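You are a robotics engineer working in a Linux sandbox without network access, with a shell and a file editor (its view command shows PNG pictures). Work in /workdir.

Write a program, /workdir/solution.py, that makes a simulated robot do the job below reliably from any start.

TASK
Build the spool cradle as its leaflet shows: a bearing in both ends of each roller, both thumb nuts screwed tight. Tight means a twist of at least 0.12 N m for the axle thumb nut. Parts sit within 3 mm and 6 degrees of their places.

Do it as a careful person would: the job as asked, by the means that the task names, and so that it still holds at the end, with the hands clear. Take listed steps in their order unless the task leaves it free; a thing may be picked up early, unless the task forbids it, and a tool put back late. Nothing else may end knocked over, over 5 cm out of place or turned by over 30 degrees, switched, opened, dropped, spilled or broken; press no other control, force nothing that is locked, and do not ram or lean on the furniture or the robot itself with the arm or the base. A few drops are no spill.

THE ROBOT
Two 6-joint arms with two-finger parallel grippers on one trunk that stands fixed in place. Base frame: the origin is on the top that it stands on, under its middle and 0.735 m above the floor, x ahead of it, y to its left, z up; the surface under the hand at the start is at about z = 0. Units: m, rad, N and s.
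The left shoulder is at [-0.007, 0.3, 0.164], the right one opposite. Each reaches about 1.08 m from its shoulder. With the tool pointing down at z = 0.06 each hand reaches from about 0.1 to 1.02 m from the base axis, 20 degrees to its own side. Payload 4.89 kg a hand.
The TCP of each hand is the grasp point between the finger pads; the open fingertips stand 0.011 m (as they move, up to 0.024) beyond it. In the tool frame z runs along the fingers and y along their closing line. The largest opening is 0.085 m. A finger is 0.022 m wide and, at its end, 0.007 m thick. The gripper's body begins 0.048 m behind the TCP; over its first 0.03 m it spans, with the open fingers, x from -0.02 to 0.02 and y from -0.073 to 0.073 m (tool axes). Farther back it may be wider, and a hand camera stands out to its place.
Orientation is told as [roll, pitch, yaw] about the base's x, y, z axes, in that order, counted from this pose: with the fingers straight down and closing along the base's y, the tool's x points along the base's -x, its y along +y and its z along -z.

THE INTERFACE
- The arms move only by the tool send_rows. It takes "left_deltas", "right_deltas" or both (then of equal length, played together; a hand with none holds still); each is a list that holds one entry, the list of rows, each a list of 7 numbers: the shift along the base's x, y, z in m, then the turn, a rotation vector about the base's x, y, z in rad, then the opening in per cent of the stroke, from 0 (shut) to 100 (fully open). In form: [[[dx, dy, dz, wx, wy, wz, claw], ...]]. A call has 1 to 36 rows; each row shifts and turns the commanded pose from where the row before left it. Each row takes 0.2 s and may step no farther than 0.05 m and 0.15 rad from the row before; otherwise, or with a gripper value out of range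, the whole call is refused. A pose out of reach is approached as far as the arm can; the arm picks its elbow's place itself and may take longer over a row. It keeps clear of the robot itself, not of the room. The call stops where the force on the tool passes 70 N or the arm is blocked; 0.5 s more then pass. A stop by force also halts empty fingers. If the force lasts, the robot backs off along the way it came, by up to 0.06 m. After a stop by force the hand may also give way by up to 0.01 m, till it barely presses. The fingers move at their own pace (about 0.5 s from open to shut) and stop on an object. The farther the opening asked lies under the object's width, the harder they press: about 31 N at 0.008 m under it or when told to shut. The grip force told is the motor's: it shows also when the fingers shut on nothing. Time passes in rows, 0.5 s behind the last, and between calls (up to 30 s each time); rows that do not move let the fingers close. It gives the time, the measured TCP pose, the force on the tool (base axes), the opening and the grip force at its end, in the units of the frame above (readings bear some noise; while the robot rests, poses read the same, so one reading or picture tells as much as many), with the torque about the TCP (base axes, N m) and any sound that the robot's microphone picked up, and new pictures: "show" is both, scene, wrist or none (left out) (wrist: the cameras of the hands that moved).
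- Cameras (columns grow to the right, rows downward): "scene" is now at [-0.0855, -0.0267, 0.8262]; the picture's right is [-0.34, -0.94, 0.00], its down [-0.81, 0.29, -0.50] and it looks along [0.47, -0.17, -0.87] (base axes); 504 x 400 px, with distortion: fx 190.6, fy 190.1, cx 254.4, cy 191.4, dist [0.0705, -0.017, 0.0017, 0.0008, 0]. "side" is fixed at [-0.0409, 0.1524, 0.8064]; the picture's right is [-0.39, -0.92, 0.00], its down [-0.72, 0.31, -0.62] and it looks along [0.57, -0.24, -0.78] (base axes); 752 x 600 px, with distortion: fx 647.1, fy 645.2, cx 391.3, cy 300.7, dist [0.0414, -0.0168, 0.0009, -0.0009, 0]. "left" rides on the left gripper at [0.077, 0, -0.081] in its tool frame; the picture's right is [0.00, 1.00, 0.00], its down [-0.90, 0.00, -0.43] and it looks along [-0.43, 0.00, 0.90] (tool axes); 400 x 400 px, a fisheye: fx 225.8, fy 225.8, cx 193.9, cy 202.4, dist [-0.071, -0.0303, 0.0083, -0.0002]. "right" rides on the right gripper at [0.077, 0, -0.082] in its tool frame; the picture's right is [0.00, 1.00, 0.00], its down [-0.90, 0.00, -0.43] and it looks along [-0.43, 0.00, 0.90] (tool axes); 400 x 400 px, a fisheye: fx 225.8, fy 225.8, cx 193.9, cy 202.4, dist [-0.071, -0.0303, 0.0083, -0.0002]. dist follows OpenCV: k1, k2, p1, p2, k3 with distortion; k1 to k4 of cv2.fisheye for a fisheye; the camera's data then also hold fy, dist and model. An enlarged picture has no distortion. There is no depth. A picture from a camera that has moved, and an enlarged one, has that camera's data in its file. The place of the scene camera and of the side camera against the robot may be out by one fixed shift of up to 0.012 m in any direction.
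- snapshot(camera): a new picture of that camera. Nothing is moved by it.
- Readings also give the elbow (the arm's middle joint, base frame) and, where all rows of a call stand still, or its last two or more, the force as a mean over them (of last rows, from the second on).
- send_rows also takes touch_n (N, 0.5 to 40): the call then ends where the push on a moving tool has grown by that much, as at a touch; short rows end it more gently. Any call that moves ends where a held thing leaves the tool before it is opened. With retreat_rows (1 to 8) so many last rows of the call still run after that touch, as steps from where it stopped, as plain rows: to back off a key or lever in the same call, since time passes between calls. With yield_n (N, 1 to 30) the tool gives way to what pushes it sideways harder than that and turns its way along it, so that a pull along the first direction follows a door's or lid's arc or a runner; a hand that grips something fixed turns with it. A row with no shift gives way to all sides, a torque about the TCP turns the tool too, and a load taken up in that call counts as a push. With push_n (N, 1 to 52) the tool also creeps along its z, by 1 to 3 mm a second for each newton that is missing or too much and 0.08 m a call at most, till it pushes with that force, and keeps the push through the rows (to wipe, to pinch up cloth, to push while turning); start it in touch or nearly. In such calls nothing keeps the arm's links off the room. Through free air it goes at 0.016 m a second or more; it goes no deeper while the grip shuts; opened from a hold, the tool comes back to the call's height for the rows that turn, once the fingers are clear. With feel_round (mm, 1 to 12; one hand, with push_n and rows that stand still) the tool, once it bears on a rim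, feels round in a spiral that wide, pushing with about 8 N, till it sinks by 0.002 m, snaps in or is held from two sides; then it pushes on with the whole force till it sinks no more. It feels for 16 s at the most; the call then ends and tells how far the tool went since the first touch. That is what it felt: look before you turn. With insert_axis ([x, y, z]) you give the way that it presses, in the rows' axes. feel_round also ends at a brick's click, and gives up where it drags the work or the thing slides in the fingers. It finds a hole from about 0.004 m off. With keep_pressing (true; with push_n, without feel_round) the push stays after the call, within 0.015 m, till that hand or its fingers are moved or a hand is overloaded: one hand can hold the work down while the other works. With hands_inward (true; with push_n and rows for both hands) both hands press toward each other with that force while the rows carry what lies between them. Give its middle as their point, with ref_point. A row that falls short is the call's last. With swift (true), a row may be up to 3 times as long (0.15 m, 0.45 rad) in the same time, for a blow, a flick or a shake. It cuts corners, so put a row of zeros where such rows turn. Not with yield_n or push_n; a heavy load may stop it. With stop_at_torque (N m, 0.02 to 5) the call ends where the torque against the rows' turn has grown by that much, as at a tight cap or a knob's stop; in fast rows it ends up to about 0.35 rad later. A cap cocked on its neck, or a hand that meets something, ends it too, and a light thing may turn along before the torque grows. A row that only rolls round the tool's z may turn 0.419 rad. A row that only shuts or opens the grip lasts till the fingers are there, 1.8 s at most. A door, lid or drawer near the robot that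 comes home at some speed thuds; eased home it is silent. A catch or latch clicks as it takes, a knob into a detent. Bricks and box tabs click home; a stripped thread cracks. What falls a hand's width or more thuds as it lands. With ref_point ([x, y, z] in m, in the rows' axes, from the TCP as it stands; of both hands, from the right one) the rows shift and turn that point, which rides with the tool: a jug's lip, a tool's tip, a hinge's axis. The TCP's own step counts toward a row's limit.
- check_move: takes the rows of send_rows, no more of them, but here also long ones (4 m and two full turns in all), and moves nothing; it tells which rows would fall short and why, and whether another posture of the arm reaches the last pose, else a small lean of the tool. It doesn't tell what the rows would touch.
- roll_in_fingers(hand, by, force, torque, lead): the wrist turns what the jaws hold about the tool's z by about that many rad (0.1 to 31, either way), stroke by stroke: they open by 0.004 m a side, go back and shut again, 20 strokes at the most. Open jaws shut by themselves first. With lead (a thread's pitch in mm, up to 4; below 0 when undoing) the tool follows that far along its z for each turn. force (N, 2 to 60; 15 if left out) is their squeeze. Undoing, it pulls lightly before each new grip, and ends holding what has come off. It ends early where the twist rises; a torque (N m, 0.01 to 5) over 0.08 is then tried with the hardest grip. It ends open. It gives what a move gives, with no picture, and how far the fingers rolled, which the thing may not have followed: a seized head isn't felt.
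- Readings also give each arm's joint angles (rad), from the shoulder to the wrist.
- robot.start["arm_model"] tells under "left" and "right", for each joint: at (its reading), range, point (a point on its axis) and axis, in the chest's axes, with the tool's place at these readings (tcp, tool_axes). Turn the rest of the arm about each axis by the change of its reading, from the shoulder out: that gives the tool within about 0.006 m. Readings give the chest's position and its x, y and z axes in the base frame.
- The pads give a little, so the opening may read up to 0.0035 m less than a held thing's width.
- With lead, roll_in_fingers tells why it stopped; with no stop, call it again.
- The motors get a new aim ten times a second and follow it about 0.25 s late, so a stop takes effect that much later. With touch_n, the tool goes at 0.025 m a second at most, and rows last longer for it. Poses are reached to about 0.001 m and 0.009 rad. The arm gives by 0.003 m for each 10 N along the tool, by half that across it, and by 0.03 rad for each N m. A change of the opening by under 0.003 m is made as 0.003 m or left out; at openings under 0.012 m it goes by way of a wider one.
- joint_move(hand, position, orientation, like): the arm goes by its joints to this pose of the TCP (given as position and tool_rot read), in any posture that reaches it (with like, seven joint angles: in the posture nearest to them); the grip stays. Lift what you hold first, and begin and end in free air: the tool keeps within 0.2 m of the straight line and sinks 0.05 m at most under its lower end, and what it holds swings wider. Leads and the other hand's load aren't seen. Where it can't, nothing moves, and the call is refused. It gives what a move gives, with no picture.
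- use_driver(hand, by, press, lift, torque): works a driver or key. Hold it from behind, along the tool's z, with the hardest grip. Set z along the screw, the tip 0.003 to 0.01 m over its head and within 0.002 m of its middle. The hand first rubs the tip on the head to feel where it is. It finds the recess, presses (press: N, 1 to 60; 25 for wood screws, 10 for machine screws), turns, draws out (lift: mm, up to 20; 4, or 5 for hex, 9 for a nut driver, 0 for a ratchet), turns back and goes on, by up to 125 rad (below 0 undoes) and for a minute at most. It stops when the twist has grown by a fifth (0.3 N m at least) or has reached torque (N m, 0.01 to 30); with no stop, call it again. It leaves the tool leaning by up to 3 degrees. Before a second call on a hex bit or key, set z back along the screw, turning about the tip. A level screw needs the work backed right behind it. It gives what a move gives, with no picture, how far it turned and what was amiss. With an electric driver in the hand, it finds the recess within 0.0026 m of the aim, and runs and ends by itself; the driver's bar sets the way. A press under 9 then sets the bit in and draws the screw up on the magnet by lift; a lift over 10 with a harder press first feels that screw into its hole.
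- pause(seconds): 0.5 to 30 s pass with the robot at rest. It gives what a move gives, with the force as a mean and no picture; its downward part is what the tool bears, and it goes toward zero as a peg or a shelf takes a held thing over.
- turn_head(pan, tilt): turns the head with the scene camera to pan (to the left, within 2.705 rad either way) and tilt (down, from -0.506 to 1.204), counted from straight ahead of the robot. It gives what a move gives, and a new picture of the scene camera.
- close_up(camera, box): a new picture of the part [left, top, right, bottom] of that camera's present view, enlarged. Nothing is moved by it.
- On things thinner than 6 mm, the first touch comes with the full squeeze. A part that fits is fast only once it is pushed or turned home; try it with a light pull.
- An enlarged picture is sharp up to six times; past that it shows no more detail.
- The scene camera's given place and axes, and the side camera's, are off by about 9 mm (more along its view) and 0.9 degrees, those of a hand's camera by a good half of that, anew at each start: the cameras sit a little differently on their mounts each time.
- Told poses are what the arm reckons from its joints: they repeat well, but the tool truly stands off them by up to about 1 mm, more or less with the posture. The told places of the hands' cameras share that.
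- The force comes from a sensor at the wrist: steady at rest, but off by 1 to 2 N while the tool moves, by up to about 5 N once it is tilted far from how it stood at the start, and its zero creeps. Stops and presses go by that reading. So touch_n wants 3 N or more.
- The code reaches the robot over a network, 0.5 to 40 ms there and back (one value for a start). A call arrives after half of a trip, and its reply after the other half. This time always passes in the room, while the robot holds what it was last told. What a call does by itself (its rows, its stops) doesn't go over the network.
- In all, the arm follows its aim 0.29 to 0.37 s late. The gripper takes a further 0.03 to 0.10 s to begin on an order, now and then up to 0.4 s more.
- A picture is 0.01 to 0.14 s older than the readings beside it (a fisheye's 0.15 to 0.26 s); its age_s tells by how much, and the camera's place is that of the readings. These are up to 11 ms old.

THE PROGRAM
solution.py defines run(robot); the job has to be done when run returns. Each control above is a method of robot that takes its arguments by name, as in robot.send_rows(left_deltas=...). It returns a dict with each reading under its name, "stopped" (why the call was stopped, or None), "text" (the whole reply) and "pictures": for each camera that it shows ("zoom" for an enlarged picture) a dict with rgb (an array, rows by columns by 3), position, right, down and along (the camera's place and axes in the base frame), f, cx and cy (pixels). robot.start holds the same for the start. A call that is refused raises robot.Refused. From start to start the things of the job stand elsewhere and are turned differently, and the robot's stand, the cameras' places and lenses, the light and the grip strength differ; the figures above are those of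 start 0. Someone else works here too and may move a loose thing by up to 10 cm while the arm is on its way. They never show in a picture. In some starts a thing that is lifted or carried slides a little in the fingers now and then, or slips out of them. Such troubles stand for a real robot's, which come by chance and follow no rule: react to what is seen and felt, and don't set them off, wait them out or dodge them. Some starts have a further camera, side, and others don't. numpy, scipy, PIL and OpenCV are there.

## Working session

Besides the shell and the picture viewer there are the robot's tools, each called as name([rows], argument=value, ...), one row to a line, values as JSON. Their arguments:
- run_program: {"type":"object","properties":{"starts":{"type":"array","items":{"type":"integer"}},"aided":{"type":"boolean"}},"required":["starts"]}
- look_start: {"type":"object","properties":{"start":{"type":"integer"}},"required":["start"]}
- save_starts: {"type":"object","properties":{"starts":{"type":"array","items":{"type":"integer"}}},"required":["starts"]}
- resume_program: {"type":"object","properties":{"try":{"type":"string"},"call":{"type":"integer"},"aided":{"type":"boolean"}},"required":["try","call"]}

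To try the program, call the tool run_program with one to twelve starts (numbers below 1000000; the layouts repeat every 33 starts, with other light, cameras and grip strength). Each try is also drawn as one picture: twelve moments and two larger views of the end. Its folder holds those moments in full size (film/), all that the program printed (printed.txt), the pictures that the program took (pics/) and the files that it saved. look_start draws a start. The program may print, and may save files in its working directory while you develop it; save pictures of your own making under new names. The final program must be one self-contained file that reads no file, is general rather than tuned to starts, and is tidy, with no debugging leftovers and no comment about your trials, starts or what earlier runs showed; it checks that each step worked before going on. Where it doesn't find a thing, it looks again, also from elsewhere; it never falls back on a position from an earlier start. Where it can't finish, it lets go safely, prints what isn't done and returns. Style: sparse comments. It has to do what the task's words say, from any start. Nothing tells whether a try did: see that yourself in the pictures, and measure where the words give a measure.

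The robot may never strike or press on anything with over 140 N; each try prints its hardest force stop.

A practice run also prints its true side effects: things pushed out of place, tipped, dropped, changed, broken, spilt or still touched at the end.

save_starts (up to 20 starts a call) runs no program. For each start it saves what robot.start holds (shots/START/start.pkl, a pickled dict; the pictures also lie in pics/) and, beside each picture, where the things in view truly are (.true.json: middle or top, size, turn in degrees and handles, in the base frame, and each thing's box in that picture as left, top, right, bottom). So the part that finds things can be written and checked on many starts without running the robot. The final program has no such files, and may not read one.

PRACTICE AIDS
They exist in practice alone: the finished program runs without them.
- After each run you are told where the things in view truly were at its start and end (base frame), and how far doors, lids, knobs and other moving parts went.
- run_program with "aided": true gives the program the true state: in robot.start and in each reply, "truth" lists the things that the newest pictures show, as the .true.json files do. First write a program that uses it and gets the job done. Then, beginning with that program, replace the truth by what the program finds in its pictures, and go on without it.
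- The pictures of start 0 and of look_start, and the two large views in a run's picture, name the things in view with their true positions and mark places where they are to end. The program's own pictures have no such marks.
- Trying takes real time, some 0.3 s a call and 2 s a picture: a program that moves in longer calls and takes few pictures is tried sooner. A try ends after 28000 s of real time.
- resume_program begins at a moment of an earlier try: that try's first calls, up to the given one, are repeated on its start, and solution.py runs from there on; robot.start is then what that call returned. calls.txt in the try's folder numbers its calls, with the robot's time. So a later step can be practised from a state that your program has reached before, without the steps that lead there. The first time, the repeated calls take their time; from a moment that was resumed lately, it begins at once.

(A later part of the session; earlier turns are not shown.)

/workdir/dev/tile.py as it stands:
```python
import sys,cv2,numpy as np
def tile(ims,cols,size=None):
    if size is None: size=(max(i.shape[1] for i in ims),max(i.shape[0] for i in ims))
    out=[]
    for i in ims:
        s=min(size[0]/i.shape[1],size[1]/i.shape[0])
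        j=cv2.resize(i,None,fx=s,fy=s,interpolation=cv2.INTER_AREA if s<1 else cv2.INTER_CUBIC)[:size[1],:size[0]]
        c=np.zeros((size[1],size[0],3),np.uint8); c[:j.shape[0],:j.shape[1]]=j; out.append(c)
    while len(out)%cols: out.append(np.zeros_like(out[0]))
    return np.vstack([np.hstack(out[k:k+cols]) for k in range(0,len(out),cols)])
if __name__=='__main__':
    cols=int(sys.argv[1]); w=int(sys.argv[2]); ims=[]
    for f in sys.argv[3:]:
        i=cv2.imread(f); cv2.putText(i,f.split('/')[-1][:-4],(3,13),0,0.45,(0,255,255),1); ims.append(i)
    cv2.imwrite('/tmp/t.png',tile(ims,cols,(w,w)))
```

```bash
cd /workdir; cat dev/p2_see.py
```

```text
# ---------------------------------------------------------------- measuring in pictures

GREY, ORANGE, GREEN, BRASS = np.array([[0.4, 0.4, 0.2], [1, -1, 0], [0, 1, -1], [1, 0, -1]], np.float32)

# The tint falls along the normals; a glossy edge may go either way; an outline counts only where it hides its wall.
Edge = namedtuple("Edge", "points normals tint glossy outline")
Fit = namedtuple("Fit", "pos rot support")


def ring(radius, z, tint, at=ZERO, glossy=False, outline=False, hole=False):
    normals = heading(np.linspace(0, 2 * np.pi, 48, endpoint=False))
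    return Edge(at + z * UP + radius * normals, -normals if hole else normals, tint, glossy, outline)


def plate(length, width, corner, z, tint):
    points, normals = [], []
    for k in range(4):
        half = np.array([length, width] if k % 2 == 0 else [width, length]) / 2 - corner
        side = np.linspace(-half[1], half[1], int(half[1] / 0.0015))
        angles = np.r_[0 * side, np.radians([15, 35, 55, 75])]
        centres = np.c_[half[0] + 0 * angles, np.r_[side, [half[1]] * 4], z + 0 * angles]
        points.append(spin(k * np.pi / 2).apply(centres + corner * heading(angles)))
        normals.append(heading(angles + k * np.pi / 2))
    return Edge(np.vstack(points), np.vstack(normals), tint, False, True)


class View:
    """A picture of the hand's camera, placed by the TCP, the camera's told axes and the arm's bearing."""

    def __init__(self, picture, tcp, told, bearing, mount):
        self.picture, self.rgb = picture, picture["rgb"].astype(np.float32)
        self.tcp, self.told, self.bearing = tcp, told, bearing
        self.correct(mount)

    def correct(self, mount):
        """The mount holds the camera's place from the TCP, its turn off the told axes, and the arm's tilt."""
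        turned = Rot.from_rotvec(spin(self.bearing).apply(flat(mount[6:]))) * self.told
        self.eye = self.tcp + turned.apply(mount[:3])
        self.axes = (turned * Rot.from_rotvec(mount[3:6])).as_matrix()

    def project(self, points):
        lens, ray = self.picture, (points - self.eye) @ self.axes
        if "dist" in lens:
            off = np.hypot(ray[..., 0], ray[..., 1]) + 1e-12
            angle = np.arctan2(off, ray[..., 2])
            scale = angle * np.polyval([*lens["dist"][3::-1], 1], angle ** 2) / off
        else:
            scale = 1 / ray[..., 2]
        return ray[..., :2] * scale[..., None] * [lens["f"], lens.get("fy", lens["f"])] + [lens["cx"], lens["cy"]]

    def within(self, pixels):
        return ((pixels > 3) & (pixels < np.array(self.rgb.shape[1::-1]) - 4)).all(-1)

    def sample(self, pixels):
        return cv2.remap(self.rgb, pixels.astype(np.float32), None, cv2.INTER_LINEAR, borderMode=cv2.BORDER_REPLICATE)

    def colours(self, points):
        return self.sample(self.project(points))

    def shown(self, edge, pos, rot, solids=()):
        """Which of an edge's points this view shows."""
        points = pos + rot.apply(edge.points)
        sight = self.eye - points
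        shown = self.within(self.project(points))
        if edge.outline:
            shown &= (sight * rot.apply(edge.normals)).sum(1) < 0
        for centre, radius, top in solids:
            nearest = ((centre - points)[:, :2] * sight[:, :2]).sum(1) / (sight[:, :2] ** 2).sum(1)
            share = np.clip(nearest, 0, (top - points[:, 2]) / sight[:, 2])
            gap = np.linalg.norm((points + share[:, None] * sight - centre)[:, :2], axis=1)
            shown &= (gap > radius + 0.0005) | (points[:, 2] > top - 0.002)
        return shown

    def trace(self, edge, pos, rot, reach, solids=()):
        """Finds an edge near where it is expected: model points, pixels, directions, and the count looked for."""
        shown = self.shown(edge, pos, rot, solids)
        if shown.sum() < 5:
            return np.zeros((0, 3)), np.zeros((0, 2)), np.zeros((0, 2)), 0
        own, normals = edge.points[shown], edge.normals[shown]
        points = pos + rot.apply(own)
        pixels = self.project(points)
        along = self.project(points + 1e-4 * rot.apply(np.cross(UP, normals))) - pixels
        along /= np.linalg.norm(along, axis=1)[:, None]
        across = along[:, ::-1] * [1, -1]
        scale = ((self.project(points + 1e-4 * rot.apply(normals)) - pixels) * across).sum(1) / 1e-4
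        across *= np.sign(scale)[:, None]
        span = int(max(4, 2 * reach * np.median(abs(scale)))) + 7
        steps = np.arange(-span, span + 1) / 2
        profile = sum(self.sample((pixels + k * along)[:, None] + across[:, None] * steps[:, None])
                      for k in (-1, 0, 1)) @ edge.tint / 3
        slope = -gaussian_filter1d(profile, 2, axis=1, order=1)
        slope = abs(slope) if edge.glossy else slope
        best = slope[:, 7:-7].argmax(1) + 7
        before, peak, after = (slope[np.arange(len(best)), best + k] for k in (-1, 0, 1))
        offset = steps[best] + 0.25 * (before - after) / np.minimum(before - 2 * peak + after, -1e-6)
        found = (peak >= np.maximum(before, after)) & (peak > max(0.5, 0.3 * np.median(peak)))
        return own[found], (pixels + across * offset[:, None])[found], across[found], len(own)


def misses(view, traced, pos, rot):
    own, pixels, across, _ = traced
    return ((view.project(pos + own @ rot.as_matrix().T) - pixels) * across).sum(1)


def search(view, shape, pos, rot, shifts, span, solids=()):
    """The shift at which a shape's edges show best."""
    score = np.zeros(len(shifts))
    for edge in shape:
        shown = view.shown(edge, pos, rot, solids)
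        if shown.any():
            points = pos + rot.apply(edge.points[shown]) + shifts[:, None]
            out = span * rot.apply(edge.normals[shown])
            inner, outer = view.colours(points - out), view.colours(points + out)
            step = (inner - outer) @ edge.tint / ((inner + outer) @ GREY + 20)
            score += np.tanh(6 * (abs(step) if edge.glossy else step)).sum(1)
    return shifts[score.argmax()]


def grid(reach, step):
    ticks = np.arange(-reach, reach + step / 2, step)
    return np.array([[x, y, 0.0] for x in ticks for y in ticks])


def fit(views, shape, pos, rot, free, reaches=(0.001, 0.0005, 0.0004), solids=()):
    """Refines a pose; free holds, as rows, the shifts and turns (own axes) that it may make."""
    def posed(amounts):
        change = amounts @ free
        return pos + rot.apply(change[:3]), rot * Rot.from_rotvec(change[3:])

    def errors(amounts):
        pose = posed(amounts)
        return np.concatenate([misses(view, traced, *pose) for view, traced in seen])

    for reach in reaches:
        seen = [(view, view.trace(edge, pos, rot, reach, solids)) for view in views for edge in shape]
        if sum(len(traced[0]) for _, traced in seen) < 12:
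            return Fit(pos, rot, 0.0)
        best = least_squares(errors, np.zeros(len(free)), loss="cauchy", f_scale=max(0.5, 500 * reach), x_scale="jac")
        pos, rot = posed(best.x)
    return Fit(pos, rot, (abs(best.fun) < 1.0).sum() / sum(traced[3] for _, traced in seen))


SLIDING, LYING, STANDING, LOOSE = (np.eye(6)[rows] for rows in ([0, 1], [0, 1, 5], [0, 1, 2], [0, 1, 2, 3, 4]))


class Camera:
    """The camera on a hand."""

    def __init__(self, hand):
        self.hand, self.lens = hand, hand.robot.start["pictures"][hand.side]
        told = self.axes_of(self.lens)
        self.seat = hand.rot.inv() * told
        self.mount = np.r_[told.inv().apply(self.lens["position"] - hand.pos), np.zeros(5)]

    @staticmethod
    def axes_of(picture):
        return Rot.from_matrix(np.c_[picture["right"], picture["down"], picture["along"]])

    def view(self, picture, told=None):
        told = self.axes_of(picture) if told is None else told
        return View(picture, self.hand.pos, told, -self.hand.joints[0], self.mount)

    def wide(self):
        return self.view(self.hand.robot.snapshot(camera=self.hand.side)["pictures"][self.hand.side])

    def look(self, points, margin):
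        """An enlarged picture that holds these points."""
        rim = margin * heading(np.arange(8) * np.pi / 4)
        pixels = self.view(self.lens, self.hand.rot * self.seat).project(np.reshape(points, (-1, 1, 3)) + rim)
        size = np.array(self.lens["rgb"].shape[1::-1])
        low, high = np.clip(pixels.min((0, 1)), 0, size - 40), np.clip(pixels.max((0, 1)), 40, size)
        reply = self.hand.robot.close_up(camera=self.hand.side, box=[*map(float, low), *map(float, high)])
        return self.view(reply["pictures"]["zoom"])

    def calibrate(self, views, shape, pos, rot):
        """Finds the mount from several views of a shape on the table whose first edge is its outline."""
        def posed(values):
            for view in views:
                view.correct(self.mount + values[:8])
            return pos + flat(values[8:10]), rot * spin(values[10])

        def errors(values):
            pose = posed(values)
            return np.concatenate([misses(view, traced, *pose) for view, traced in seen] + [values * 20])

        seen, values = [], np.zeros(11)
        for view in views:
            near = pos + search(view, shape[:1], pos, rot, grid(0.03, 0.002), 0.002)
            alone = fit([view], shape[:1], near, rot, np.eye(6)[[0, 1, 2, 5]], (0.005, 0.002, 0.001))
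            seen.append((view, view.trace(shape[0], alone.pos, alone.rot, 0.001)))
        for softness, reach in ((3.0, 0.001), (1.0, 0.0008), (0.5, 0.0005), (0.4, 0.0005)):
            values = least_squares(errors, values, loss="cauchy", f_scale=softness, x_scale="jac").x
            pose = posed(values)
            seen = [(view, view.trace(edge, *pose, reach)) for view in views for edge in shape]
        support = min((abs(misses(view, traced, *pose)) < 1.5).sum() / max(traced[3], 1) for view, traced in seen[::len(shape)])
        if support > 0.5:
            self.mount = self.mount + values[:8]
        return Fit(*pose, support)
```

```bash
cd /workdir; cat dev/p3_kit.py
```

```text
# ---------------------------------------------------------------- the kit

# A part's origin is the middle of its underside; hold is how far above that the fingertips take it.
Kind = namedtuple("Kind", "name width height hold shape")
Part = namedtuple("Part", "kind pos rot")

AXLES, AXLE_TOP = [mm(44, 10, 0), mm(-44, 10, 0)], 0.110
SOCKETS, SOCKET_TOP = [mm(15, -15, 0), mm(-15, -15, 0)], 0.026
OUTLINE = plate(0.1323, 0.0563, 0.0086, 0.008, ORANGE)

FRAME = Kind("frame", 0.056, 0.008, 0.0, [OUTLINE] + [ring(0.003, AXLE_TOP, GREY, at, glossy=True) for at in AXLES])
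RACK = Kind("rack", 0.088, 0.005, 0.0, [plate(0.0883, 0.1423, 0.0067, 0.005, GREEN)])
BAR = Kind("brace bar", 0.012, 0.091, 0.057, [ring(0.00454, 0.091, GREY, glossy=True)])
BEARING = Kind("bearing", 0.022, 0.007, -0.001, [ring(0.00605, 0.00675, GREY), ring(0.00915, 0.00675, GREY, hole=True)])
ROLLER = Kind("roller", 0.038, 0.072, 0.058, [ring(0.019, 0.072, GREY, glossy=True), ring(0.0115, 0.072, GREY, hole=True)])
SPACER = Kind("spacer", 0.014, 0.008, 0.0015, [ring(0.0066, 0.008, GREY), ring(0.0046, 0.008, GREY, hole=True)])
CHEEK = Kind("cheek", 0.056, 0.008, 0.0015, [OUTLINE] + [ring(radius, 0.0068, ORANGE, at, outline=True, hole=True)
                                                        for radius, spots in ((0.0042, AXLES), (0.0062, SOCKETS)) for at in spots])
NUT = Kind("thumb nut", 0.029, 0.014, 0.004, [ring(0.006, 0.014, BRASS)])

RACKED = [(BAR, mm(x, 50, 5)) for x in (21, -21)] + [(BEARING, mm(x, y, 11)) for y in (-7, -49) for x in (21, -21)]
LEAFLET_WIDTH, LEAFLET_SLOPE = 0.42, 0.7


def solids_of(part):
    """Upright cylinders (centre, radius, top) that fill a part."""
    kind = part.kind
    if kind is RACK:
        spots = [(mm(x, y, 0), 0.024, 0.005) for x in (-22, 22) for y in (-49, -16, 16, 49)]
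        spots += [(flat(at), 0.01, 0.02 if kind is BAR else 0.011) for kind, at in RACKED]
    elif kind is FRAME or kind is CHEEK:
        spots = [(mm(x, y, 0), 0.015, 0.008) for x in np.linspace(-52, 52, 7) for y in (-14, 14)]
        if kind is FRAME:
            spots += [(at, 0.004, AXLE_TOP) for at in AXLES] + [(at, 0.0093, SOCKET_TOP) for at in SOCKETS]
    else:
        spots = [(ZERO, kind.width / 2, kind.height)]
    return [(part.pos + part.rot.apply(at), radius, part.pos[2] + top) for at, radius, top in spots]


# ---------------------------------------------------------------- finding the parts

class Plan:
    """The table as seen from above, at a pixel a millimetre; what stands tall is voted out among the views."""

    def __init__(self, views):
        self.views = views
        self.points = np.dstack(np.broadcast_arrays(*np.meshgrid(np.arange(90, 800), np.arange(-400, 190)), 7)) / 1000
        layers = self.layers(self.points)
        self.table = np.median(layers[::8, ::8], (0, 1, 2))
        self.rgb = np.median(layers, -2) / self.table
        self.grey = np.log(self.rgb @ GREY + 0.05)
        self.hull = np.log((layers[..., -2, :] / self.table) @ GREY + 0.05)
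        self.open = np.ones(self.grey.shape, bool)

    def layers(self, points):
        """The colours that the four nearest views show at these points, sorted."""
        colours = np.stack([view.colours(points) for view in self.views], -2)
        ranges = np.stack([np.linalg.norm(points - view.eye, axis=-1) for view in self.views], -1)
        ranges += colours.max(-1) < 6
        return np.sort(np.take_along_axis(colours, ranges.argsort(-1)[..., :4, None], -2), -2)

    def colours(self, points):
        return np.median(self.layers(np.array([points])), -2)[0] / self.table

    @staticmethod
    def share(rgb, channel):
        """By how much one channel stands out from the other two."""
        return (rgb[..., channel] - np.delete(rgb, channel, -1).max(-1)) / (rgb.sum(-1) + 0.3)

    @staticmethod
    def around(image, inner, outer):
        radius = np.hypot(*np.mgrid[-30:31, -30:31])
        kernel = (radius >= inner) & (radius <= outer)
        return cv2.filter2D(image.astype(np.float32), -1, kernel / kernel.sum())

    def claim(self, centre, radius):
        self.open &= np.linalg.norm((self.points - centre)[..., :2], axis=-1) > radius

    def line(self, near, slant, length):
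        """The clearest straight edge of this length that runs about along x: its middle and its turn."""
        best, found = 0.45, None
        colour = cv2.GaussianBlur(np.log(self.rgb + 0.05).astype(np.float32), (0, 0), 1.5)
        own = np.dstack(np.broadcast_arrays(*np.meshgrid(np.arange(-420, 420, 4), np.arange(-110, 110)), 0)) / 1000
        for angle in np.radians(np.arange(-slant, slant + 0.1, 0.5)):
            points = near + own @ spin(angle).as_matrix().T
            pixels = ((points - self.points[0, 0])[..., :2] * 1000).astype(np.float32)
            turned = cv2.remap(colour, pixels, None, cv2.INTER_LINEAR, borderMode=cv2.BORDER_REPLICATE)
            step = np.tanh(abs(turned[4:] - turned[:-4]).max(-1) / 0.1)
            score = cv2.blur(step, (int(length / 0.004), 1), borderType=cv2.BORDER_CONSTANT)
            row, column = np.unravel_index(score.argmax(), score.shape)
            if score[row, column] > best:
                best, found = score[row, column], (points[row + 2, column], spin(angle))
        return found

    def bounds(self):
        """Sets aside what lies past the table's edge and on the leaflet; gives the leaflet's foot."""
        edge, foot = self.line(mm(450, 120, 0), 8, 0.6), self.line(mm(450, -310, 0), 35, LEAFLET_WIDTH)
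        if edge:
            self.open &= ((self.points - edge[0]) @ edge[1].as_matrix())[..., 1] < 0.002
        if foot:
            own = (self.points - foot[0]) @ foot[1].as_matrix()
            self.open &= (own[..., 1] > 0.003) | (abs(own[..., 0]) > LEAFLET_WIDTH / 2 - own[..., 1])
        return foot

    def slab(self, inside, outside, length, width):
        """The best place and turn for a rectangle that is filled with one mask and bordered by none of another."""
        inside, outside = (cv2.resize((mask * self.open).astype(np.float32), None, fx=0.5, fy=0.5,
                                      interpolation=cv2.INTER_AREA) for mask in (inside, outside))
        y, x = np.mgrid[-48:49, -48:49] * 0.002
        best, found = 0.6, None
        for angle in np.radians(np.arange(0, 180, 3)):
            out = np.maximum(abs(x * np.cos(angle) + y * np.sin(angle)) - length / 2,
                             abs(y * np.cos(angle) - x * np.sin(angle)) - width / 2)
            body, border = out < 0, (out > 0) & (out < 0.008)
            score = cv2.filter2D(inside, -1, body / body.sum()) - cv2.filter2D(outside, -1, border / border.sum())
            row, column = np.unravel_index(score.argmax(), score.shape)
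            if score[row, column] > best:
                best, found = score[row, column], (flat(self.points[2 * row, 2 * column]), spin(angle))
        if found:
            own = abs((self.points - found[0]) @ found[1].as_matrix())
            self.open &= (own[..., 0] > length / 2 + 0.003) | (own[..., 1] > width / 2 + 0.003)
        return found

    def way_round(self, place, spots, mark):
        """Of a plate's two turns, the one at which its spots bear the mark more; and how much they do."""
        turns = [place[1], place[1] * spin(np.pi)]
        marks = [np.mean(mark(self.colours(place[0] + turn.apply(spots)))) for turn in turns]
        return max(marks), turns[int(np.argmax(marks))]

    def plates(self, known):
        """The frame, the cheek and the rack; those known from before keep their way round."""
        red, green = self.share(self.rgb, 0) > 0.15, self.share(self.rgb, 1) > 0.12
        dark = self.grey < -0.5
        slabs = [self.slab(np.maximum(red, 0.5 * dark), red, 0.132, 0.056) for _ in range(2)]
        slabs = [slab for slab in slabs if slab]
        holes = [at + 0.007 * UP for at in AXLES + SOCKETS]
        pierced = [self.way_round(slab, holes, lambda rgb: self.share(rgb, 0) < 0.2) for slab in slabs]
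        found = {}
        if len(slabs) == 2:
            index = int(pierced[1][0] > pierced[0][0])
            found[CHEEK.name] = Part(CHEEK, slabs.pop(index)[0], pierced[index][1])
        if slabs:
            bores = [at + 0.023 * UP for at in SOCKETS]
            found[FRAME.name] = Part(FRAME, slabs[0][0], self.way_round(slabs[0], bores, lambda rgb: -rgb[:, 0])[1])
        slab = self.slab(green, green, 0.088, 0.142)
        if slab:
            seals = [at + mm(x, 0, 7) for kind, at in RACKED if kind is BEARING for x in (-7.6, 7.6)]
            found[RACK.name] = Part(RACK, slab[0], self.way_round(slab, seals, lambda rgb: -self.share(rgb, 1))[1])
        for name in (FRAME.name, RACK.name):
            if name in found and name in known and (found[name].rot * known[name].rot.inv()).magnitude() > np.pi / 2:
                found[name] = found[name]._replace(rot=found[name].rot * spin(np.pi))
        return found

    def rounds(self):
        """The round parts that stand on the table, the clearest of each kind first."""
        around, grey, blue = self.around, self.grey, np.maximum(self.share(self.rgb, 2), 0)
        scores = [(NUT, 0.1, around(blue, 7, 13) - around(blue, 17, 22)),
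                  (ROLLER, 0.4, around(self.hull, 22, 28) - np.maximum(around(self.hull, 0, 9), around(self.hull, 9, 18))),
                  (SPACER, 0.15, around(grey, 4, 6.5) - np.maximum(around(grey, 0, 2.5), around(grey, 9, 12))),
                  (BEARING, 0.15, np.minimum(around(grey, 13, 16), around(grey, 4, 5.5) + 0.1) - around(grey, 6.5, 9))]
        found = []
        for kind, least, score in scores:
            for _ in range(4):
                best = np.unravel_index(np.where(self.open, score, -1).argmax(), score.shape)
                if score[best] < least:
                    break
                found.append(Part(kind, flat(self.points[best]), LEVEL))
                self.claim(self.points[best], kind.width / 2 + (0.025 if kind is ROLLER else 0.006))
        return found
```

```bash
cd /workdir; cat dev/p4_job.py; cat dev/p9_debug.py; cat dev/lib.py; cat dev/ov.py
```

```text
# ---------------------------------------------------------------- the job

CLEAR = 0.128
SURVEY = [mm(x, y, 250) for x, y in ((580, -50), (400, -50), (220, -50), (220, -210), (400, -210), (580, -210))]
SIDEWAYS = -np.pi / 2
BULK = [mm(x, y, 8) for x in (-66, 66) for y in (-28, 28)] + [at + AXLE_TOP * UP for at in AXLES]


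class Builder:
    def __init__(self, robot):
        self.robot = robot
        self.hand = Hand(robot, "left")
        self.camera = Camera(self.hand)
        self.plates, self.loose, self.leaflet = {}, [], None
        self.racked = list(RACKED)
        self.built = []
        self.held = None

    # ------------------------------------------------ knowing where things are

    @property
    def frame(self):
        return self.plates[FRAME.name]

    def on_frame(self, at):
        return self.frame.pos + self.frame.rot.apply(at)

    def cradle(self):
        mounted = [Part(kind, self.on_frame(at), self.frame.rot) for kind, at in self.built]
        return [solid for part in [self.frame] + mounted for solid in solids_of(part)]

    def parts(self):
        """The parts that wait to be fitted."""
        rack, cheek = self.plates.get(RACK.name), self.plates.get(CHEEK.name)
        racked = [Part(kind, rack.pos + rack.rot.apply(at), LEVEL) for kind, at in self.racked] if rack else []
        return racked + self.loose + [cheek] * bool(cheek)

    def obstacles(self, but=None):
        parts = [part for part in self.parts() if but is None or apart(part.pos, but) > 0.006]
        parts += [self.plates[RACK.name]] if RACK.name in self.plates else []
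        return self.cradle() + [solid for part in parts for solid in solids_of(part)]

    def clearance(self, points, solids):
        """How far points of the hand stay from the things on and around the table."""
        gaps = [points[:, 0].min() - 0.09, 0.82 - points[points[:, 2] < 0.2, 0].max(initial=0)]
        for centre, radius, top in solids:
            gaps.append(np.maximum(np.hypot(*(points - centre).T[:2]) - radius, points[:, 2] - top).min())
        if self.leaflet:
            x, y, z = self.leaflet[1].inv().apply(points - flat(self.leaflet[0])).T
            gaps.append(np.maximum(0.8 * (y + LEAFLET_SLOPE * z), abs(x) - LEAFLET_WIDTH / 2).min() - 0.005)
        return min(gaps)

    def roomiest(self, pos, yaws, opening, solids):
        """The yaw at which the hand has the most room, and that room."""
        points = skin(opening)
        solids = [solid for solid in solids if apart(solid[0], pos) < 0.15]
        rooms = np.array([self.clearance(pos + spin(yaw).apply(points), solids) for yaw in yaws])
        best = np.argmax(np.minimum(rooms, 0.015) - 0.001 * abs(np.subtract(yaws, SIDEWAYS)))
        return yaws[best], rooms[best]

    def survey(self, views=None):
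        if views is None:
            views = []
            for pos in SURVEY:
                self.hand.travel(pos, SIDEWAYS, pos[2])
                views.append(self.camera.wide())
        for view in views:
            view.correct(self.camera.mount)
        plan = Plan(views)
        self.leaflet = plan.bounds() or self.leaflet
        plates = plan.plates(self.plates)
        if FRAME.name not in plates:
            raise Mishap("the frame is not to be seen")
        self.plates, self.loose = plates, plan.rounds()
        return views

    def start(self):
        """Puts the other arm out of the way, finds the parts and calibrates the camera on the frame."""
        other = Hand(self.robot, "right")
        other.go(at_height(other.pos, 0.42))
        other.go(mm(480, -140, 860), lean=np.array([0, -1.3, 0]))
        surveyed, views = self.survey(), []
        for yaw, z, out in ((-3, 0.15, 0.04), (-1, 0.15, 0.04), (1, 0.15, 0.04), (1, 0.26, 0.03), (-1, 0.26, 0.03),
                            (-3, 0.26, 0.03), (-3, 0.2, 0.09), (-3, 0.2, -0.02)):
            self.hand.travel(self.frame.pos + z * UP + out * heading(yaw), yaw, 0.15)
            views.append(self.camera.look(self.on_frame(BULK), 0.022))
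        if self.camera.calibrate(views, FRAME.shape, *self.frame[1:]).support <= 0.5:
            raise Mishap("the camera could not be calibrated on the frame")
        self.survey(surveyed)

    def see_frame(self, yaw, height):
        """Measures the cradle afresh from above."""
        self.hand.travel(self.frame.pos + 0.055 * heading(yaw) + height * UP, yaw, height)
        shape = list(FRAME.shape)
        for kind, at in self.built:
            shape += [edge._replace(points=edge.points + at) for edge in kind.shape]
        view = self.camera.look(self.on_frame(BULK), 0.012)
        _, pos, rot = self.frame
        solids = self.cradle()
        pos = pos + search(view, shape, pos, rot, grid(0.007, 0.001), 0.001, solids)
        found = fit([view], shape, pos, rot, LYING, (0.003, 0.0015, 0.0007, 0.0005), solids)
        if found.support < 0.4:
            raise Mishap("the frame is not where it was")
        self.plates[FRAME.name] = Part(FRAME, found.pos, found.rot)

    def see(self, part, reach):
        """Measures a part that stands about where it is thought to."""
        kind, pos, rot = part
        points = np.vstack([edge.points for edge in kind.shape])[::6]
        view = self.camera.look(pos + rot.apply(points), reach + 0.003)
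        span = 0.0012 if kind in (CHEEK, RACK) else 0.0006
        pos = pos + search(view, kind.shape, pos, rot, grid(reach, span), span)
        if kind in (CHEEK, RACK):
            found = fit([view], kind.shape, pos, rot, LYING, (0.004, 0.002, 0.0007, 0.0005))
        else:
            found = fit([view], kind.shape, pos, rot, SLIDING)
        return Part(kind, found.pos, found.rot) if found.support > 0.45 else None

    def see_held(self):
        """Measures how the part sits in the fingers."""
        hand, (kind, at, turn) = self.hand, self.held
        if abs(hand.opening - kind.width) > 0.005:
            raise Mishap("the %s is not in the fingers" % kind.name)
        pos, rot = hand.point(at), hand.rot * turn
        points = np.vstack([edge.points for edge in kind.shape])[::6]
        view = self.camera.look(pos + rot.apply(points), 0.012)
        pos = pos + search(view, kind.shape, pos, rot, hand.rot.apply(grid(0.01, 0.0005)[:, [0, 2, 1]]), 0.0005)
        found = fit([view], kind.shape, pos, rot, np.eye(6) if kind is CHEEK else LOOSE, (0.0015, 0.0008, 0.0004, 0.0003))
        if found.support < 0.4:
            raise Mishap("the %s does not sit right in the fingers" % kind.name)
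        at, turn = hand.rot.inv().apply(found.pos - hand.pos), hand.rot.inv() * found.rot
        lean, yaw = swing_twist(turn)
        top = at + turn.apply(kind.height * UP)
        turn = Rot.from_rotvec([0, lean[1] * (abs(lean[1]) > 0.02), 0]) * spin(yaw)
        self.held = Part(kind, top * [1, 0, 1] - turn.apply(kind.height * UP), turn)

    # ------------------------------------------------ handling

    def pick(self, kind):
        hand = self.hand
        choice = [part for part in self.parts() if part.kind is kind]
        if not choice:
            raise Mishap("no %s is to be seen" % kind.name)
        part = choice[0]
        opening = kind.width + 0.012
        depth = max(part.pos[2] + kind.hold, 0.0015) + tip_length(kind.width)
        yaws = hand.yaws(part.pos)
        if kind is CHEEK:
            yaws = self.square(part, part.pos)
            turn = wrap(swing_twist(self.frame.rot * part.rot.inv())[1])
            ends = hand.yaws(self.frame.pos)[[0, -1]] + [-0.1, 0.1]
            yaws = [yaw for yaw in yaws if any(ends[0] < yaw + turn + k * 2 * np.pi < ends[1] for k in (-1, 0, 1))]
        yaw, room = self.roomiest(at_height(part.pos, depth), yaws, opening, self.obstacles(but=part.pos))
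        hover = CLEAR + tip_length(opening)
        hand.travel(at_height(part.pos, hover), yaw, hover)
        seen = self.see(part, 0.006)
        if seen is None:
            raise Mishap("the %s is not where it was" % kind.name)
        if kind is CHEEK:
            yaw += wrap(swing_twist(seen.rot * part.rot.inv())[1])
        hand.move(at_height(seen.pos, hand.aim[2]), yaw, opening=opening, rest=1)
        top = seen.pos[2] + kind.height + tip_length(opening) + 0.004
        hand.go(at_height(seen.pos, min(top + 0.02, hand.aim[2])), step=0.02)
        if hand.lower(depth, 5) > depth + 0.002:
            raise Mishap("the fingers met something beside the %s" % kind.name)
        seen = self.see(seen, 0.004)
        if seen is None:
            raise Mishap("the %s is not between the fingers" % kind.name)
        hand.settle(at_height(seen.pos, depth))
        hand.move(opening=max(kind.width - 0.012, 0), rest=2)
        at = hand.rot.inv().apply(seen.pos - hand.pos) * [1, 0, 1]
        self.held = Part(kind, at, spin(wrap(swing_twist(seen.rot)[1] - yaw)))
        self.forget(part)
        self.see_held()

    def forget(self, part):
        if part.kind is CHEEK:
            del self.plates[CHEEK.name]
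        elif part.pos[2] > 0.002:
            rack = self.plates[RACK.name]
            self.racked = [(kind, at) for kind, at in self.racked if apart(rack.pos + rack.rot.apply(at), part.pos) > 0.01]
        else:
            self.loose = [other for other in self.loose if other is not part]

    def square(self, plate, point):
        """The yaws at which the fingers close across a plate's width."""
        low, high = self.hand.yaws(point)[[0, -1]] + [-0.1, 0.1]
        return [yaw for yaw in swing_twist(plate.rot)[1] + np.pi * np.arange(-2, 3) if low < yaw < high]

    def offer(self, seat, entry):
        """Brings the held part just over its place."""
        hand, (kind, at, turn) = self.hand, self.held
        spot = self.on_frame(seat)
        if kind is CHEEK:
            yaw = min(self.square(self.frame, spot), key=lambda yaw: (spin(yaw) * turn * self.frame.rot.inv()).magnitude())
        else:
            end = spot[2] if kind is not BEARING else entry - 0.015
            solids = [solid for solid in self.obstacles() if apart(solid[0], spot) > 0.003]
            yaw, room = self.roomiest(at_height(spot, end - at[2]), hand.yaws(spot), kind.width + 0.008, solids)
        height = CLEAR + max(-at[2], tip_length(kind.width))
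        self.see_frame(yaw, height)
        hand.travel(at_height(self.on_frame(seat), height), yaw, height)
        hand.go(at_height(hand.aim, entry + 0.004 - at[2]), step=0.02, rest=2)
        self.see_held()
        if kind is CHEEK:
            yaw += wrap(swing_twist(self.frame.rot * self.held.rot.inv())[1] - yaw)
        hand.settle(at_height(self.on_frame(seat), entry + 0.003), yaw, pivot=self.held.pos)

    def let_go(self):
        self.hand.move(opening=self.held.kind.width + 0.008, rest=2)
        self.held = None

    def rise(self, tips=CLEAR):
        hand = self.hand
        hand.go(at_height(hand.aim, tips + tip_length(hand.opening)), step=0.02)

    def set_in(self, kind, seat, entry):
        self.pick(kind)
        self.offer(seat, entry)
        reached = self.hand.lower(seat[2] - 0.003, 8, self.held.pos)
        if reached > seat[2] + 0.002:
            raise Mishap("the %s stuck at %.1f" % (kind.name, reached * 1000))
        self.hand.move(at_height(self.hand.aim, self.hand.pos[2] + 0.0003))
        self.let_go()
        self.built.append((kind, seat))
        self.rise()

    def push_on(self, seat):
        hand = self.hand
        self.pick(BEARING)
        self.offer(seat, AXLE_TOP)
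        reached = hand.lower(AXLE_TOP - 0.012, 13, self.held.pos)
        if reached > AXLE_TOP - 0.001:
            raise Mishap("the bearing stuck at %.1f" % (reached * 1000))
        hand.move(at_height(hand.aim, hand.pos[2] + 0.0003))
        self.let_go()
        self.rise(AXLE_TOP + 0.012)
        tip = -tip_length(0.013) * UP
        spot = self.on_frame(seat)
        hand.move(opening=0.013, rest=2)
        hand.settle(at_height(spot, AXLE_TOP + 0.01), pivot=tip)
        top = seat[2] + BEARING.height
        if top > 0.08:
            reached = hand.press(at_height(spot, top), 50, tip)
        else:
            hand.press(at_height(spot, 0.09), 50, tip)
            yaw, lean, corner = self.leaning(at_height(spot, top))
            self.rise()
            hand.go(None, yaw)
            hand.settle(at_height(spot, CLEAR), yaw, lean, pivot=corner)
            reached = hand.press(at_height(spot, top), 50, corner)
        self.built.append((BEARING, seat))
        self.rise()
        if abs(reached - top) > 0.0025:
            raise Mishap("the bearing stopped at %.1f" % (reached * 1000))

    def leaning(self, spot):
        """A leaning pose in which the fingertips' corners reach down an axle that is longer than the fingers."""
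        hand, points, options = self.hand, skin(0.013), []
        solids = [solid for solid in self.obstacles() if 0.003 < apart(solid[0], spot) < 0.25 and solid[2] > 0.012]
        for yaw in hand.yaws(spot):
            for side in (1, -1):
                lean = 0.6 * side * heading(yaw + np.pi / 2)
                corner = np.array([0.01 * side, 0, -tip_length(0.013)])
                rot = Rot.from_rotvec(lean) * spin(yaw)
                room = self.clearance(spot + rot.apply(points - corner), solids)
                wrist = spot + rot.apply(0.242 * UP - corner)
                if hand.ceiling(wrist) > wrist[2] - 0.1:
                    options.append((min(room, 0.015) + 0.003 * heading(yaw)[1] * side, yaw, lean, corner))
        return max(options, key=lambda option: option[0])[1:]

    def screw_on(self, seat):
        hand = self.hand
        self.pick(NUT)
        self.offer(seat, AXLE_TOP)
        reached = hand.lower(AXLE_TOP - 0.006, 5, self.held.pos)
        for _ in range(4):
            hand.read(self.robot.roll_in_fingers(hand="left", by=25, force=20, torque=0.2, lead=1.25))
            hand.accept()
            if self.held.pos[2] + hand.pos[2] < seat[2] + 0.001:
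                break
        self.held = None
        self.built.append((NUT, seat))
        self.rise()

    def build(self):
        self.start()
        for at in SOCKETS:
            self.set_in(BAR, at + 0.008 * UP, SOCKET_TOP)
        for at in AXLES:
            self.push_on(at + 0.011 * UP)
        for at in AXLES:
            self.set_in(ROLLER, at + 0.011 * UP, AXLE_TOP)
        for at in AXLES:
            self.push_on(at + 0.076 * UP)
        for at in AXLES:
            self.set_in(SPACER, at + 0.083 * UP, AXLE_TOP)
        self.set_in(CHEEK, 0.091 * UP, AXLE_TOP)
        for at in AXLES:
            self.screw_on(at + 0.099 * UP)


def run(robot):
    try:
        Builder(robot).build()
    except Mishap as why:
        print("Not done:", why)


# ======== debugging
import pickle, sys, traceback, functools
np.set_printoptions(precision=1, suppress=True, linewidth=200)
LOG = open('log.txt', 'w'); REC = []; STATE = {'calls': 0, 'truth': {}}
def log(*a): print('[%d]' % STATE['calls'], *a, file=LOG, flush=True)
def short(v):
    if isinstance(v, Kind): return v.name
    if isinstance(v, (Part, Fit)): return '(' + ' '.join(short(x) for x in v) + ')'
    if isinstance(v, Rot): l, y = swing_twist(v); return 'lean%s yaw%.1f' % (np.degrees(l[:2]), np.degrees(y))
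    if isinstance(v, np.ndarray): return str(v * 1e3) if v.size < 9 else '..'
    if isinstance(v, float): return '%.4f' % v
    if isinstance(v, (list, tuple)): return '[' + ', '.join(short(x) for x in v) + ']' if len(v) < 5 else '[%d]' % len(v)
    return str(v)[:60]
def traced(owner, name, after=None, enter=False):
    f = getattr(owner, name)
    @functools.wraps(f)
    def g(self, *a, **k):
        if enter: log('>>', name, *map(short, a))
        r = f(self, *a, **k)
        if not enter or after: log('  ', name, *map(short, a), '->', short(r), after(self) if after else '')
        return r
    setattr(owner, name, g)
_fit = fit
def fit(views, shape, pos, rot, free, *a, **k):
    r = _fit(views, shape, pos, rot, free, *a, **k)
    who = sys._getframe(1).f_code.co_name
    v = views[0]
    if who != 'calibrate':
        h = STATE['builder'].hand
        log('     fit', len(REC), who, 'moved', (r.pos - pos) * 1e3, np.degrees((r.rot * rot.inv()).as_rotvec()), 'support %.2f' % r.support, ('hand %s z %.1f' % (h.rot.inv().apply(r.pos - h.pos) * 1e3, r.pos[2] * 1e3), [(t['centre'], t['tilt']) for t in STATE.get('last', []) if np.linalg.norm(t['centre'] - r.pos - [0, 0, t['size'][2] / 2]) < 0.012]) if who == 'see_held' else '')
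        REC.append(dict(who=who, view=(v.picture, v.tcp, v.told, v.bearing, STATE['builder'].camera.mount), shape=[tuple(e) for e in shape], before=(pos, rot), after=tuple(r), solids=a[1] if len(a) > 1 else k.get('solids', ()), call=STATE['calls'], hand=(STATE['builder'].hand.pos, STATE['builder'].hand.rot)))
    return r
hs = lambda h: 'pos %s aim %s F %s open %.1f %s' % (h.pos * 1e3, h.aim * 1e3, h.force, h.opening * 1e3, (h.stopped or '')[:14])
for n in ('lower', 'press', 'settle'): traced(Hand, n, hs)
for n, after in (('roomiest', None), ('leaning', None), ('see_held', lambda b: short(b.held) + ' open %.1f' % (b.hand.opening * 1e3)), ('see_frame', lambda b: short(b.frame)),
                 ('survey', lambda b: ' '.join(short(p) for p in list(b.plates.values())) + ' '.join('%s%s' % (p.kind.name, p.pos[:2] * 1e3) for p in b.loose))):
    if hasattr(Builder, n): traced(Builder, n, after)
for n in ('set_in', 'push_on', 'screw_on', 'recover', 'tighten', 'put_down'):
    if hasattr(Builder, n): traced(Builder, n, enter=True)
traced(Camera, 'calibrate', lambda c: c.mount * 1e3)
_survey = Builder.survey
def survey(self, views=None):
    r = _survey(self, views)
    REC.append(dict(who='survey', views=[(v.picture, v.tcp, v.told, v.bearing, self.camera.mount) for v in r], truth=dict(STATE['truth'])))
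    return r
Builder.survey = survey
_cal = Camera.calibrate
def calibrate(self, views, shape, pos, rot):
    REC.append(dict(who='cal', views=[(v.picture, v.tcp, v.told, v.bearing, self.mount) for v in views], before=(pos, rot)))
    return _cal(self, views, shape, pos, rot)
Camera.calibrate = calibrate
_init = Builder.__init__
def init(self, robot): STATE['builder'] = self; _init(self, robot)
Builder.__init__ = init
_mi = Mishap.__init__
def mi(self, *a): log('!!', *a); _mi(self, *a)
Mishap.__init__ = mi
class Spy:
    def __init__(self, robot): self._r = robot
    def __getattr__(self, n):
        f = getattr(self._r, n)
        if n in ('start', 'Refused'): return f
        def g(**k):
            r = f(**k); STATE['calls'] += 1
            for t in r.get('truth', []): STATE['truth'][(t['name'], tuple(t['centre']))] = t
            STATE['last'] = r.get('truth', [])
            extra = [l for l in r['text'].split('\n') if not l.startswith(('left', 'right', 'chest', 'head', 'time'))]
            if n in ('roll_in_fingers', 'pause') or (n == 'send_rows' and any('as much as was asked' not in l for l in extra)): log('     @', n, {a: b for a, b in k.items() if 'deltas' not in a}, extra, r['left_position'], r['left_ft_force'], r['left_wrist_torque'], r['left_opening'])
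            return r
        return g
_run = run
def run(robot):
    try: _run(Spy(robot))
    except Exception: log(traceback.format_exc()); print(traceback.format_exc()[-600:])
    for r in REC:
        for v in r.get('views', [r.get('view')]): v[0].pop('truth', None)
    pickle.dump(REC, open('rec.pkl', 'wb'))
import pickle,sys,glob
for f in sorted(glob.glob('/workdir/dev/p[0-8]_*.py')): exec(compile(open(f).read(),f,'exec'))
from tile import tile
np.set_printoptions(precision=2, suppress=True, linewidth=170)
def overlay(view,shape,pos,rot,solids=(),im=None,col=(0,255,255)):
    if im is None: im=np.clip(view.rgb[...,::-1],0,255).astype('u1').copy()
    for e in shape:
        s=view.shown(e,pos,rot,solids)
        for u in view.project(pos+rot.apply(e.points))[s]: cv2.circle(im,tuple((u*16).astype(int).tolist()),10,col,-1,cv2.LINE_AA,4)
    return im
class Fake: pass
def load(path):
    D,T=pickle.load(open(path,'rb'))
    cam=Camera.__new__(Camera); told=Camera.axes_of(D[0][2])
    cam.mount=np.r_[told.inv().apply(D[0][2]['position']-D[0][3]),np.zeros(5)]
    def views(ds): return [View(d[2],d[3],Camera.axes_of(d[2]),-d[5][0] if len(d)>5 else np.arctan2(d[3][1]-.42,d[3][0]-.06)+.2,cam.mount) for d in ds]
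    g=lambda n:[t for t in T if n in t['name']]
    return D,g,cam,views
# python3 dev/ov.py RUN idx... : overlays of recorded fits
import os; sys_=__import__('sys'); sys_.path.insert(0,'/workdir/dev')
from lib import *
def rec(run): return pickle.load(open(f'/workdir/runs/{run}/rec.pkl','rb'))
def draw(r):
    v=View(*r['view']); im=overlay(v,[Edge(*e) for e in r['shape']],r['after'][0],r['after'][1],r['solids'])
    return im
if __name__=='__main__':
    R=rec(sys.argv[1]); size=int(sys.argv[2]); ims=[]
    for i in sys.argv[3:]:
        raw=i.endswith('r'); r=R[int(i.rstrip('r'))]
        im=r['view'][0]['rgb'][...,::-1].copy() if raw else draw(r)
        cv2.putText(im,i+' '+r['who'],(3,18),0,.7,(0,255,255),2); ims.append(im)
    cv2.imwrite('/tmp/t.png',tile(ims,min(len(ims),1600//size),(size,size)))
```

View /workdir/start0/pics/000_side.png

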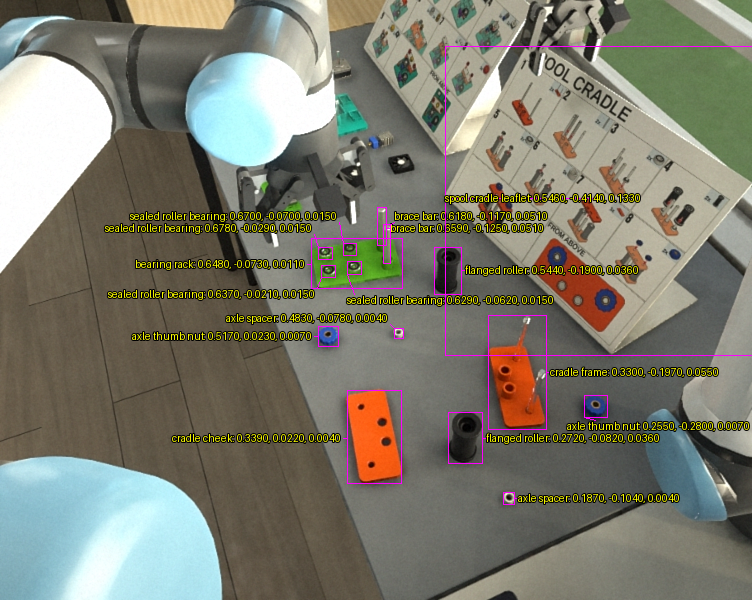

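```bash
cd /workdir; cat dev/t7.py; ls runs/014_start1 runs/011_start3 runs/009_start3; cut -c1-220 runs/014_start1/log.txt | head -60
```

```text
from lib import *
import time
for s in (7,3,4):
    D,g,cam,views=load(f'/workdir/runs/011_start{s}/data.pkl')
    for cal in (0,1):
        if cal:
            if len(D)<7: continue
            t=g('cheek')[0]; cam.calibrate(views(D[6:]),OUTLINE,flat(t['centre']),spin(np.radians(t['yaw'])))
        t0=time.time(); p=Plan(views(D[:6])); lf=p.bounds(); P=p.plates({}); R=p.rounds()
        t=g('leaf')[0]; print(s,'leaf',lf[0]*1e3,np.degrees(lf[1].as_rotvec()[2]).round(),'true',(flat(t['centre'])-.0965*heading(np.radians(t['yaw']+90)))*1e3,t['yaw']-180,round(time.time()-t0,1))
        for n,q in P.items(): t=g('cradle '+n if n!='rack' else n)[0]; print('   ',n,(q.pos-flat(t['centre']))[:2]*1e3,round(np.degrees(wrap(q.rot.as_rotvec()[2]-np.radians(t['yaw'])))),end='')
        print()
        print('   ',[(q.kind.name,round(min(apart(q.pos,t['centre']) for t in g({'roller':'flanged','bearing':'sealed'}.get(q.kind.name,q.kind.name)))*1e3),round(float(sc),2)) for q,sc in zip(R,p.scores)])
runs/009_start3:
calls.txt
data.pkl
film
film.png
pics
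printed.txt
solution.py

runs/011_start3:
calls.txt
data.pkl
film
film.png
pics
printed.txt
solution.py

runs/014_start1:
calls.txt
film
film.png
log.txt
pics
printed.txt
rec.pkl
solution.py
[14]    survey None -> [6] (cheek [442. -24.   0.] lean[-0. -0.] yaw-171.0) (frame [ 462. -158.    0.] lean[-0. -0.] yaw-132.0) (rack [632. -28.   0.] lean[0. 0.] yaw168.0)thumb nut[183. -54.] thumb nut[ 259. -205.] roll
[31]    calibrate [8] [[5], [5], [5]] [ 462. -158.    0.] lean[-0. -0.] yaw-132.0 -> ([ 455.1 -160.2    0. ] lean[-0. -0.] yaw-135.4 0.8571) [  -2.9  -35.3 -101.3   -0.9  -12.1   -5.9   -1.6    0.1]
[31]    survey [6] -> [6] (cheek [ 452. -160.    0.] lean[0. 0.] yaw42.0) (frame [432. -28.   0.] lean[-0. -0.] yaw-171.0) (rack [622. -32.   0.] lean[0. 0.] yaw168.0)thumb nut[176. -57.] thumb nut[ 251. -207.] roller[ 3
[31] >> set_in brace bar [ 15. -15.   8.] 0.0260
[31]    roomiest [591.1 -76.5  85.7] .. 0.0240 [57] -> [-0.2761, 0.0178] 
[33]      fit 3 see moved [-0.6  0.1  0. ] [0. 0. 0.] support 0.77 
[36]    lower 0.0857 5 -> 0.0862 pos [594.  -75.2  86.2] aim [594.1 -75.3  86.3] F [-0.3 -0.3  0.4] open 24.1 
[37]      fit 4 see moved [0.3 0.4 0. ] [0. 0. 0.] support 0.67 
[38]    settle [593.9 -75.3  85.7] -> None pos [594.  -75.1  86.2] aim [593.9 -75.3  85.7] F [ 0.  -0.6  0. ] open 24.1 
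[40]      fit 5 see_held moved [-1.4  0.3  1.2] [-0.   0.2  0. ] support 0.88 ('hand [ -0.   -0.1 -81.4] z 4.7', [([0.594, -0.075, 0.051], 0)])
[40]    see_held -> None (brace bar [  0.3  -0.  -81.4] lean[0. 0.] yaw15.8) open 12.0
[40]    roomiest [414.8 -15.5  89.4] .. 0.0200 [55] -> [-2.4507, 0.0140] 
[43]      fit 6 see_frame moved [-0.1 -0.3  0. ] [ 0.   0.  -2.1] support 0.57 
[43]    see_frame -2.4507 0.2094 -> None (frame [434.9 -27.3   0. ] lean[-0. -0.] yaw-173.1)
[46]      fit 7 see_held moved [2.1 1.2 2.2] [-0.3 -0.  -0. ] support 0.92 ('hand [  0.4   0.4 -81.3] z 30.2', [([0.419, -0.014, 0.076], 0)])
[46]    see_held -> None (brace bar [  0.1  -0.  -81.3] lean[0. 0.] yaw15.8) open 12.0
[48]    settle [418.2 -14.2  29. ] -2.4507 -> None pos [418.2 -13.6 110.2] aim [418.3 -14.2 110.3] F [ 0.2 -0.4  0. ] open 12.0 
[49]    lower 0.0050 8 [  0.1  -0.  -81.3] -> 0.0053 pos [418.5 -14.   86.6] aim [418.3 -14.2  86.4] F [-0.1 -0.5  0. ] open 12.0 
[52] >> set_in brace bar [-15. -15.   8.] 0.0260
[52]    roomiest [632.1 -85.3  85.7] .. 0.0240 [57] -> [-1.5655, 0.0421] 
[54]      fit 8 see moved [0.2 0.3 0. ] [0. 0. 0.] support 1.00 
[57]    lower 0.0857 5 -> 0.0857 pos [634.7 -84.4  85.7] aim [634.7 -84.3  85.7] F [0.  0.1 1. ] open 24.4 
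[58]      fit 9 see moved [0.4 0.1 0. ] [0. 0. 0.] support 1.00 
[59]    settle [634.7 -84.6  85.7] -> None pos [634.8 -84.4  85.8] aim [634.7 -84.6  85.7] F [-0.3  0.3  0.9] open 24.4 
[61]      fit 10 see_held moved [-0.  -1.  -1.1] [0.1 0.  0. ] support 1.00 ('hand [  0.2  -0.  -80.9] z 4.9', [([0.635, -0.083, 0.051], 0)])
[61]    see_held -> None (brace bar [  0.3  -0.  -80.9] lean[0. 0.] yaw89.7) open 11.6
[61]    roomiest [448.  -10.6  88.9] .. 0.0200 [55] -> [-0.0523, 0.0047] 
[64]      fit 11 see_frame moved [ 1.  -0.2  0. ] [0. 0. 0.] support 0.53 
[64]    see_frame -0.0523 0.2089 -> None (frame [434.9 -27.5   0. ] lean[-0. -0.] yaw-173.0)
[67]      fit 12 see_held moved [10.2 -0.7 -9.6] [-0.1 -0.1 -0. ] support 0.69 ('hand [  0.5  -0.1 -81. ] z 29.5', [([0.448, -0.01, 0.076], 0)])
[67]    see_held -> None (brace bar [  0.5   0.  -81. ] lean[0. 0.] yaw89.7) open 11.6
[68]    settle [448.  -10.8  29. ] -0.0523 -> None pos [447.6 -10.3 109.4] aim [447.5 -10.8 110. ] F [-0.4 -0.2  0.3] open 11.6 
[69]    lower 0.0050 8 [  0.5   0.  -81. ] -> 0.0053 pos [447.4 -10.4  86.3] aim [447.5 -10.8  86.6] F [ 0.4 -0.3  0.6] open 11.6 
[72] >> push_on [44. 10. 11.]
[72]    roomiest [602.9 -20.8  33.7] .. 0.0340 [57] -> [-0.9842, 0.0060] 
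[74]      fit 13 see moved [-0.2  0.3  0. ] [0. 0. 0.] support 1.00 
[77]    lower 0.0337 5 -> 0.0340 pos [606.  -19.9  34. ] aim [605.7 -20.5  34. ] F [-0.5  0.5  0.6] open 34.5 
[78]      fit 14 see moved [0.3 0.1 0. ] [0. 0. 0.] support 1.00 
[79]    settle [605.7 -20.2  33.7] -> None pos [606.  -19.9  34.1] aim [605.7 -20.2  33.7] F [-0.3  0.3  0.6] open 34.5 
[81]      fit 15 see_held moved [-1.3  1.7  2.7] [-0.  -0.4 -0. ] support 1.00 ('hand [  0.   -0.1 -22.9] z 11.2', [([0.607, -0.02, 0.015], 0)])
[81]    see_held -> None (bearing [ -0.   -0.  -22.9] lean[0. 0.] yaw56.4) open 22.0
[81]    roomiest [392.4 -42.8 117.9] .. 0.0300 [56] -> [-1.7294, 0.0151] 
[84]      fit 16 see_frame moved [0.  0.5 0. ] [0. 0. 0.] support 0.49 
[84]    see_frame -1.7294 0.1517 -> None (frame [434.9 -27.    0. ] lean[-0. -0.] yaw-173.0)
[87]      fit 17 see_held moved [-0.2 -0.6 -0.6] [-0.3 -0.2 -0. ] support 1.00 ('hand [  0.1  -0.1 -23. ] z 114.3', [([0.393, -0.042, 0.118], 0)])
[87]    see_held -> None (bearing [  0.1  -0.  -23. ] lean[0. 0.] yaw56.4) open 22.0
[88]    settle [392.4 -42.3 113. ] -1.7294 -> None pos [392.2 -41.9 136.1] aim [392.5 -42.3 136. ] F [-0.3 -0.3  0. ] open 22.0 
[89]    lower 0.0980 13 [  0.1  -0.  -23. ] -> 0.0980 pos [392.3 -41.9 121. ] aim [392.5 -42.3 120.9] F [-0.3  0.2  0.6] open 22.0 
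[94]    settle [392.4 -42.3 120. ] -> None pos [392.  -41.9 144. ] aim [392.4 -42.3 143.7] F [-1.1  0.2  0. ] open 12.7 
[99]    press [392.4 -42.3  90. ] 50 [ -0.   -0.  -23.7] -> 0.0747 pos [392.4 -41.9 101.6] aim [392.4 -42.3 101.4] F [-0.4  0.3  0. ] open 12.7 
[99]    leaning [392.4 -42.3  18. ] -> [0.3656, [ 214.5 -560.3   -0. ], [-10.    0.  -23.7]] 
[102]    settle [392.4 -42.3 128. ] 0.3656 [ 214.5 -560.3   -0. ] -> None pos [387.4 -43.9 153.2] aim [387.7 -44.1 153.2] F [-2.1  0.7 -0.8] open 12.7 
[223]    press [392.4 -42.3  18. ] 50 [-10.    0.  -23.7] -> 0.0164 pos [381.6 -48.3  42. ] aim [374.5 -29.   41.8] F [-2.9  1.1 -0.4] open 13.3 
[224] !! the hand did not get through (out of reach)
```

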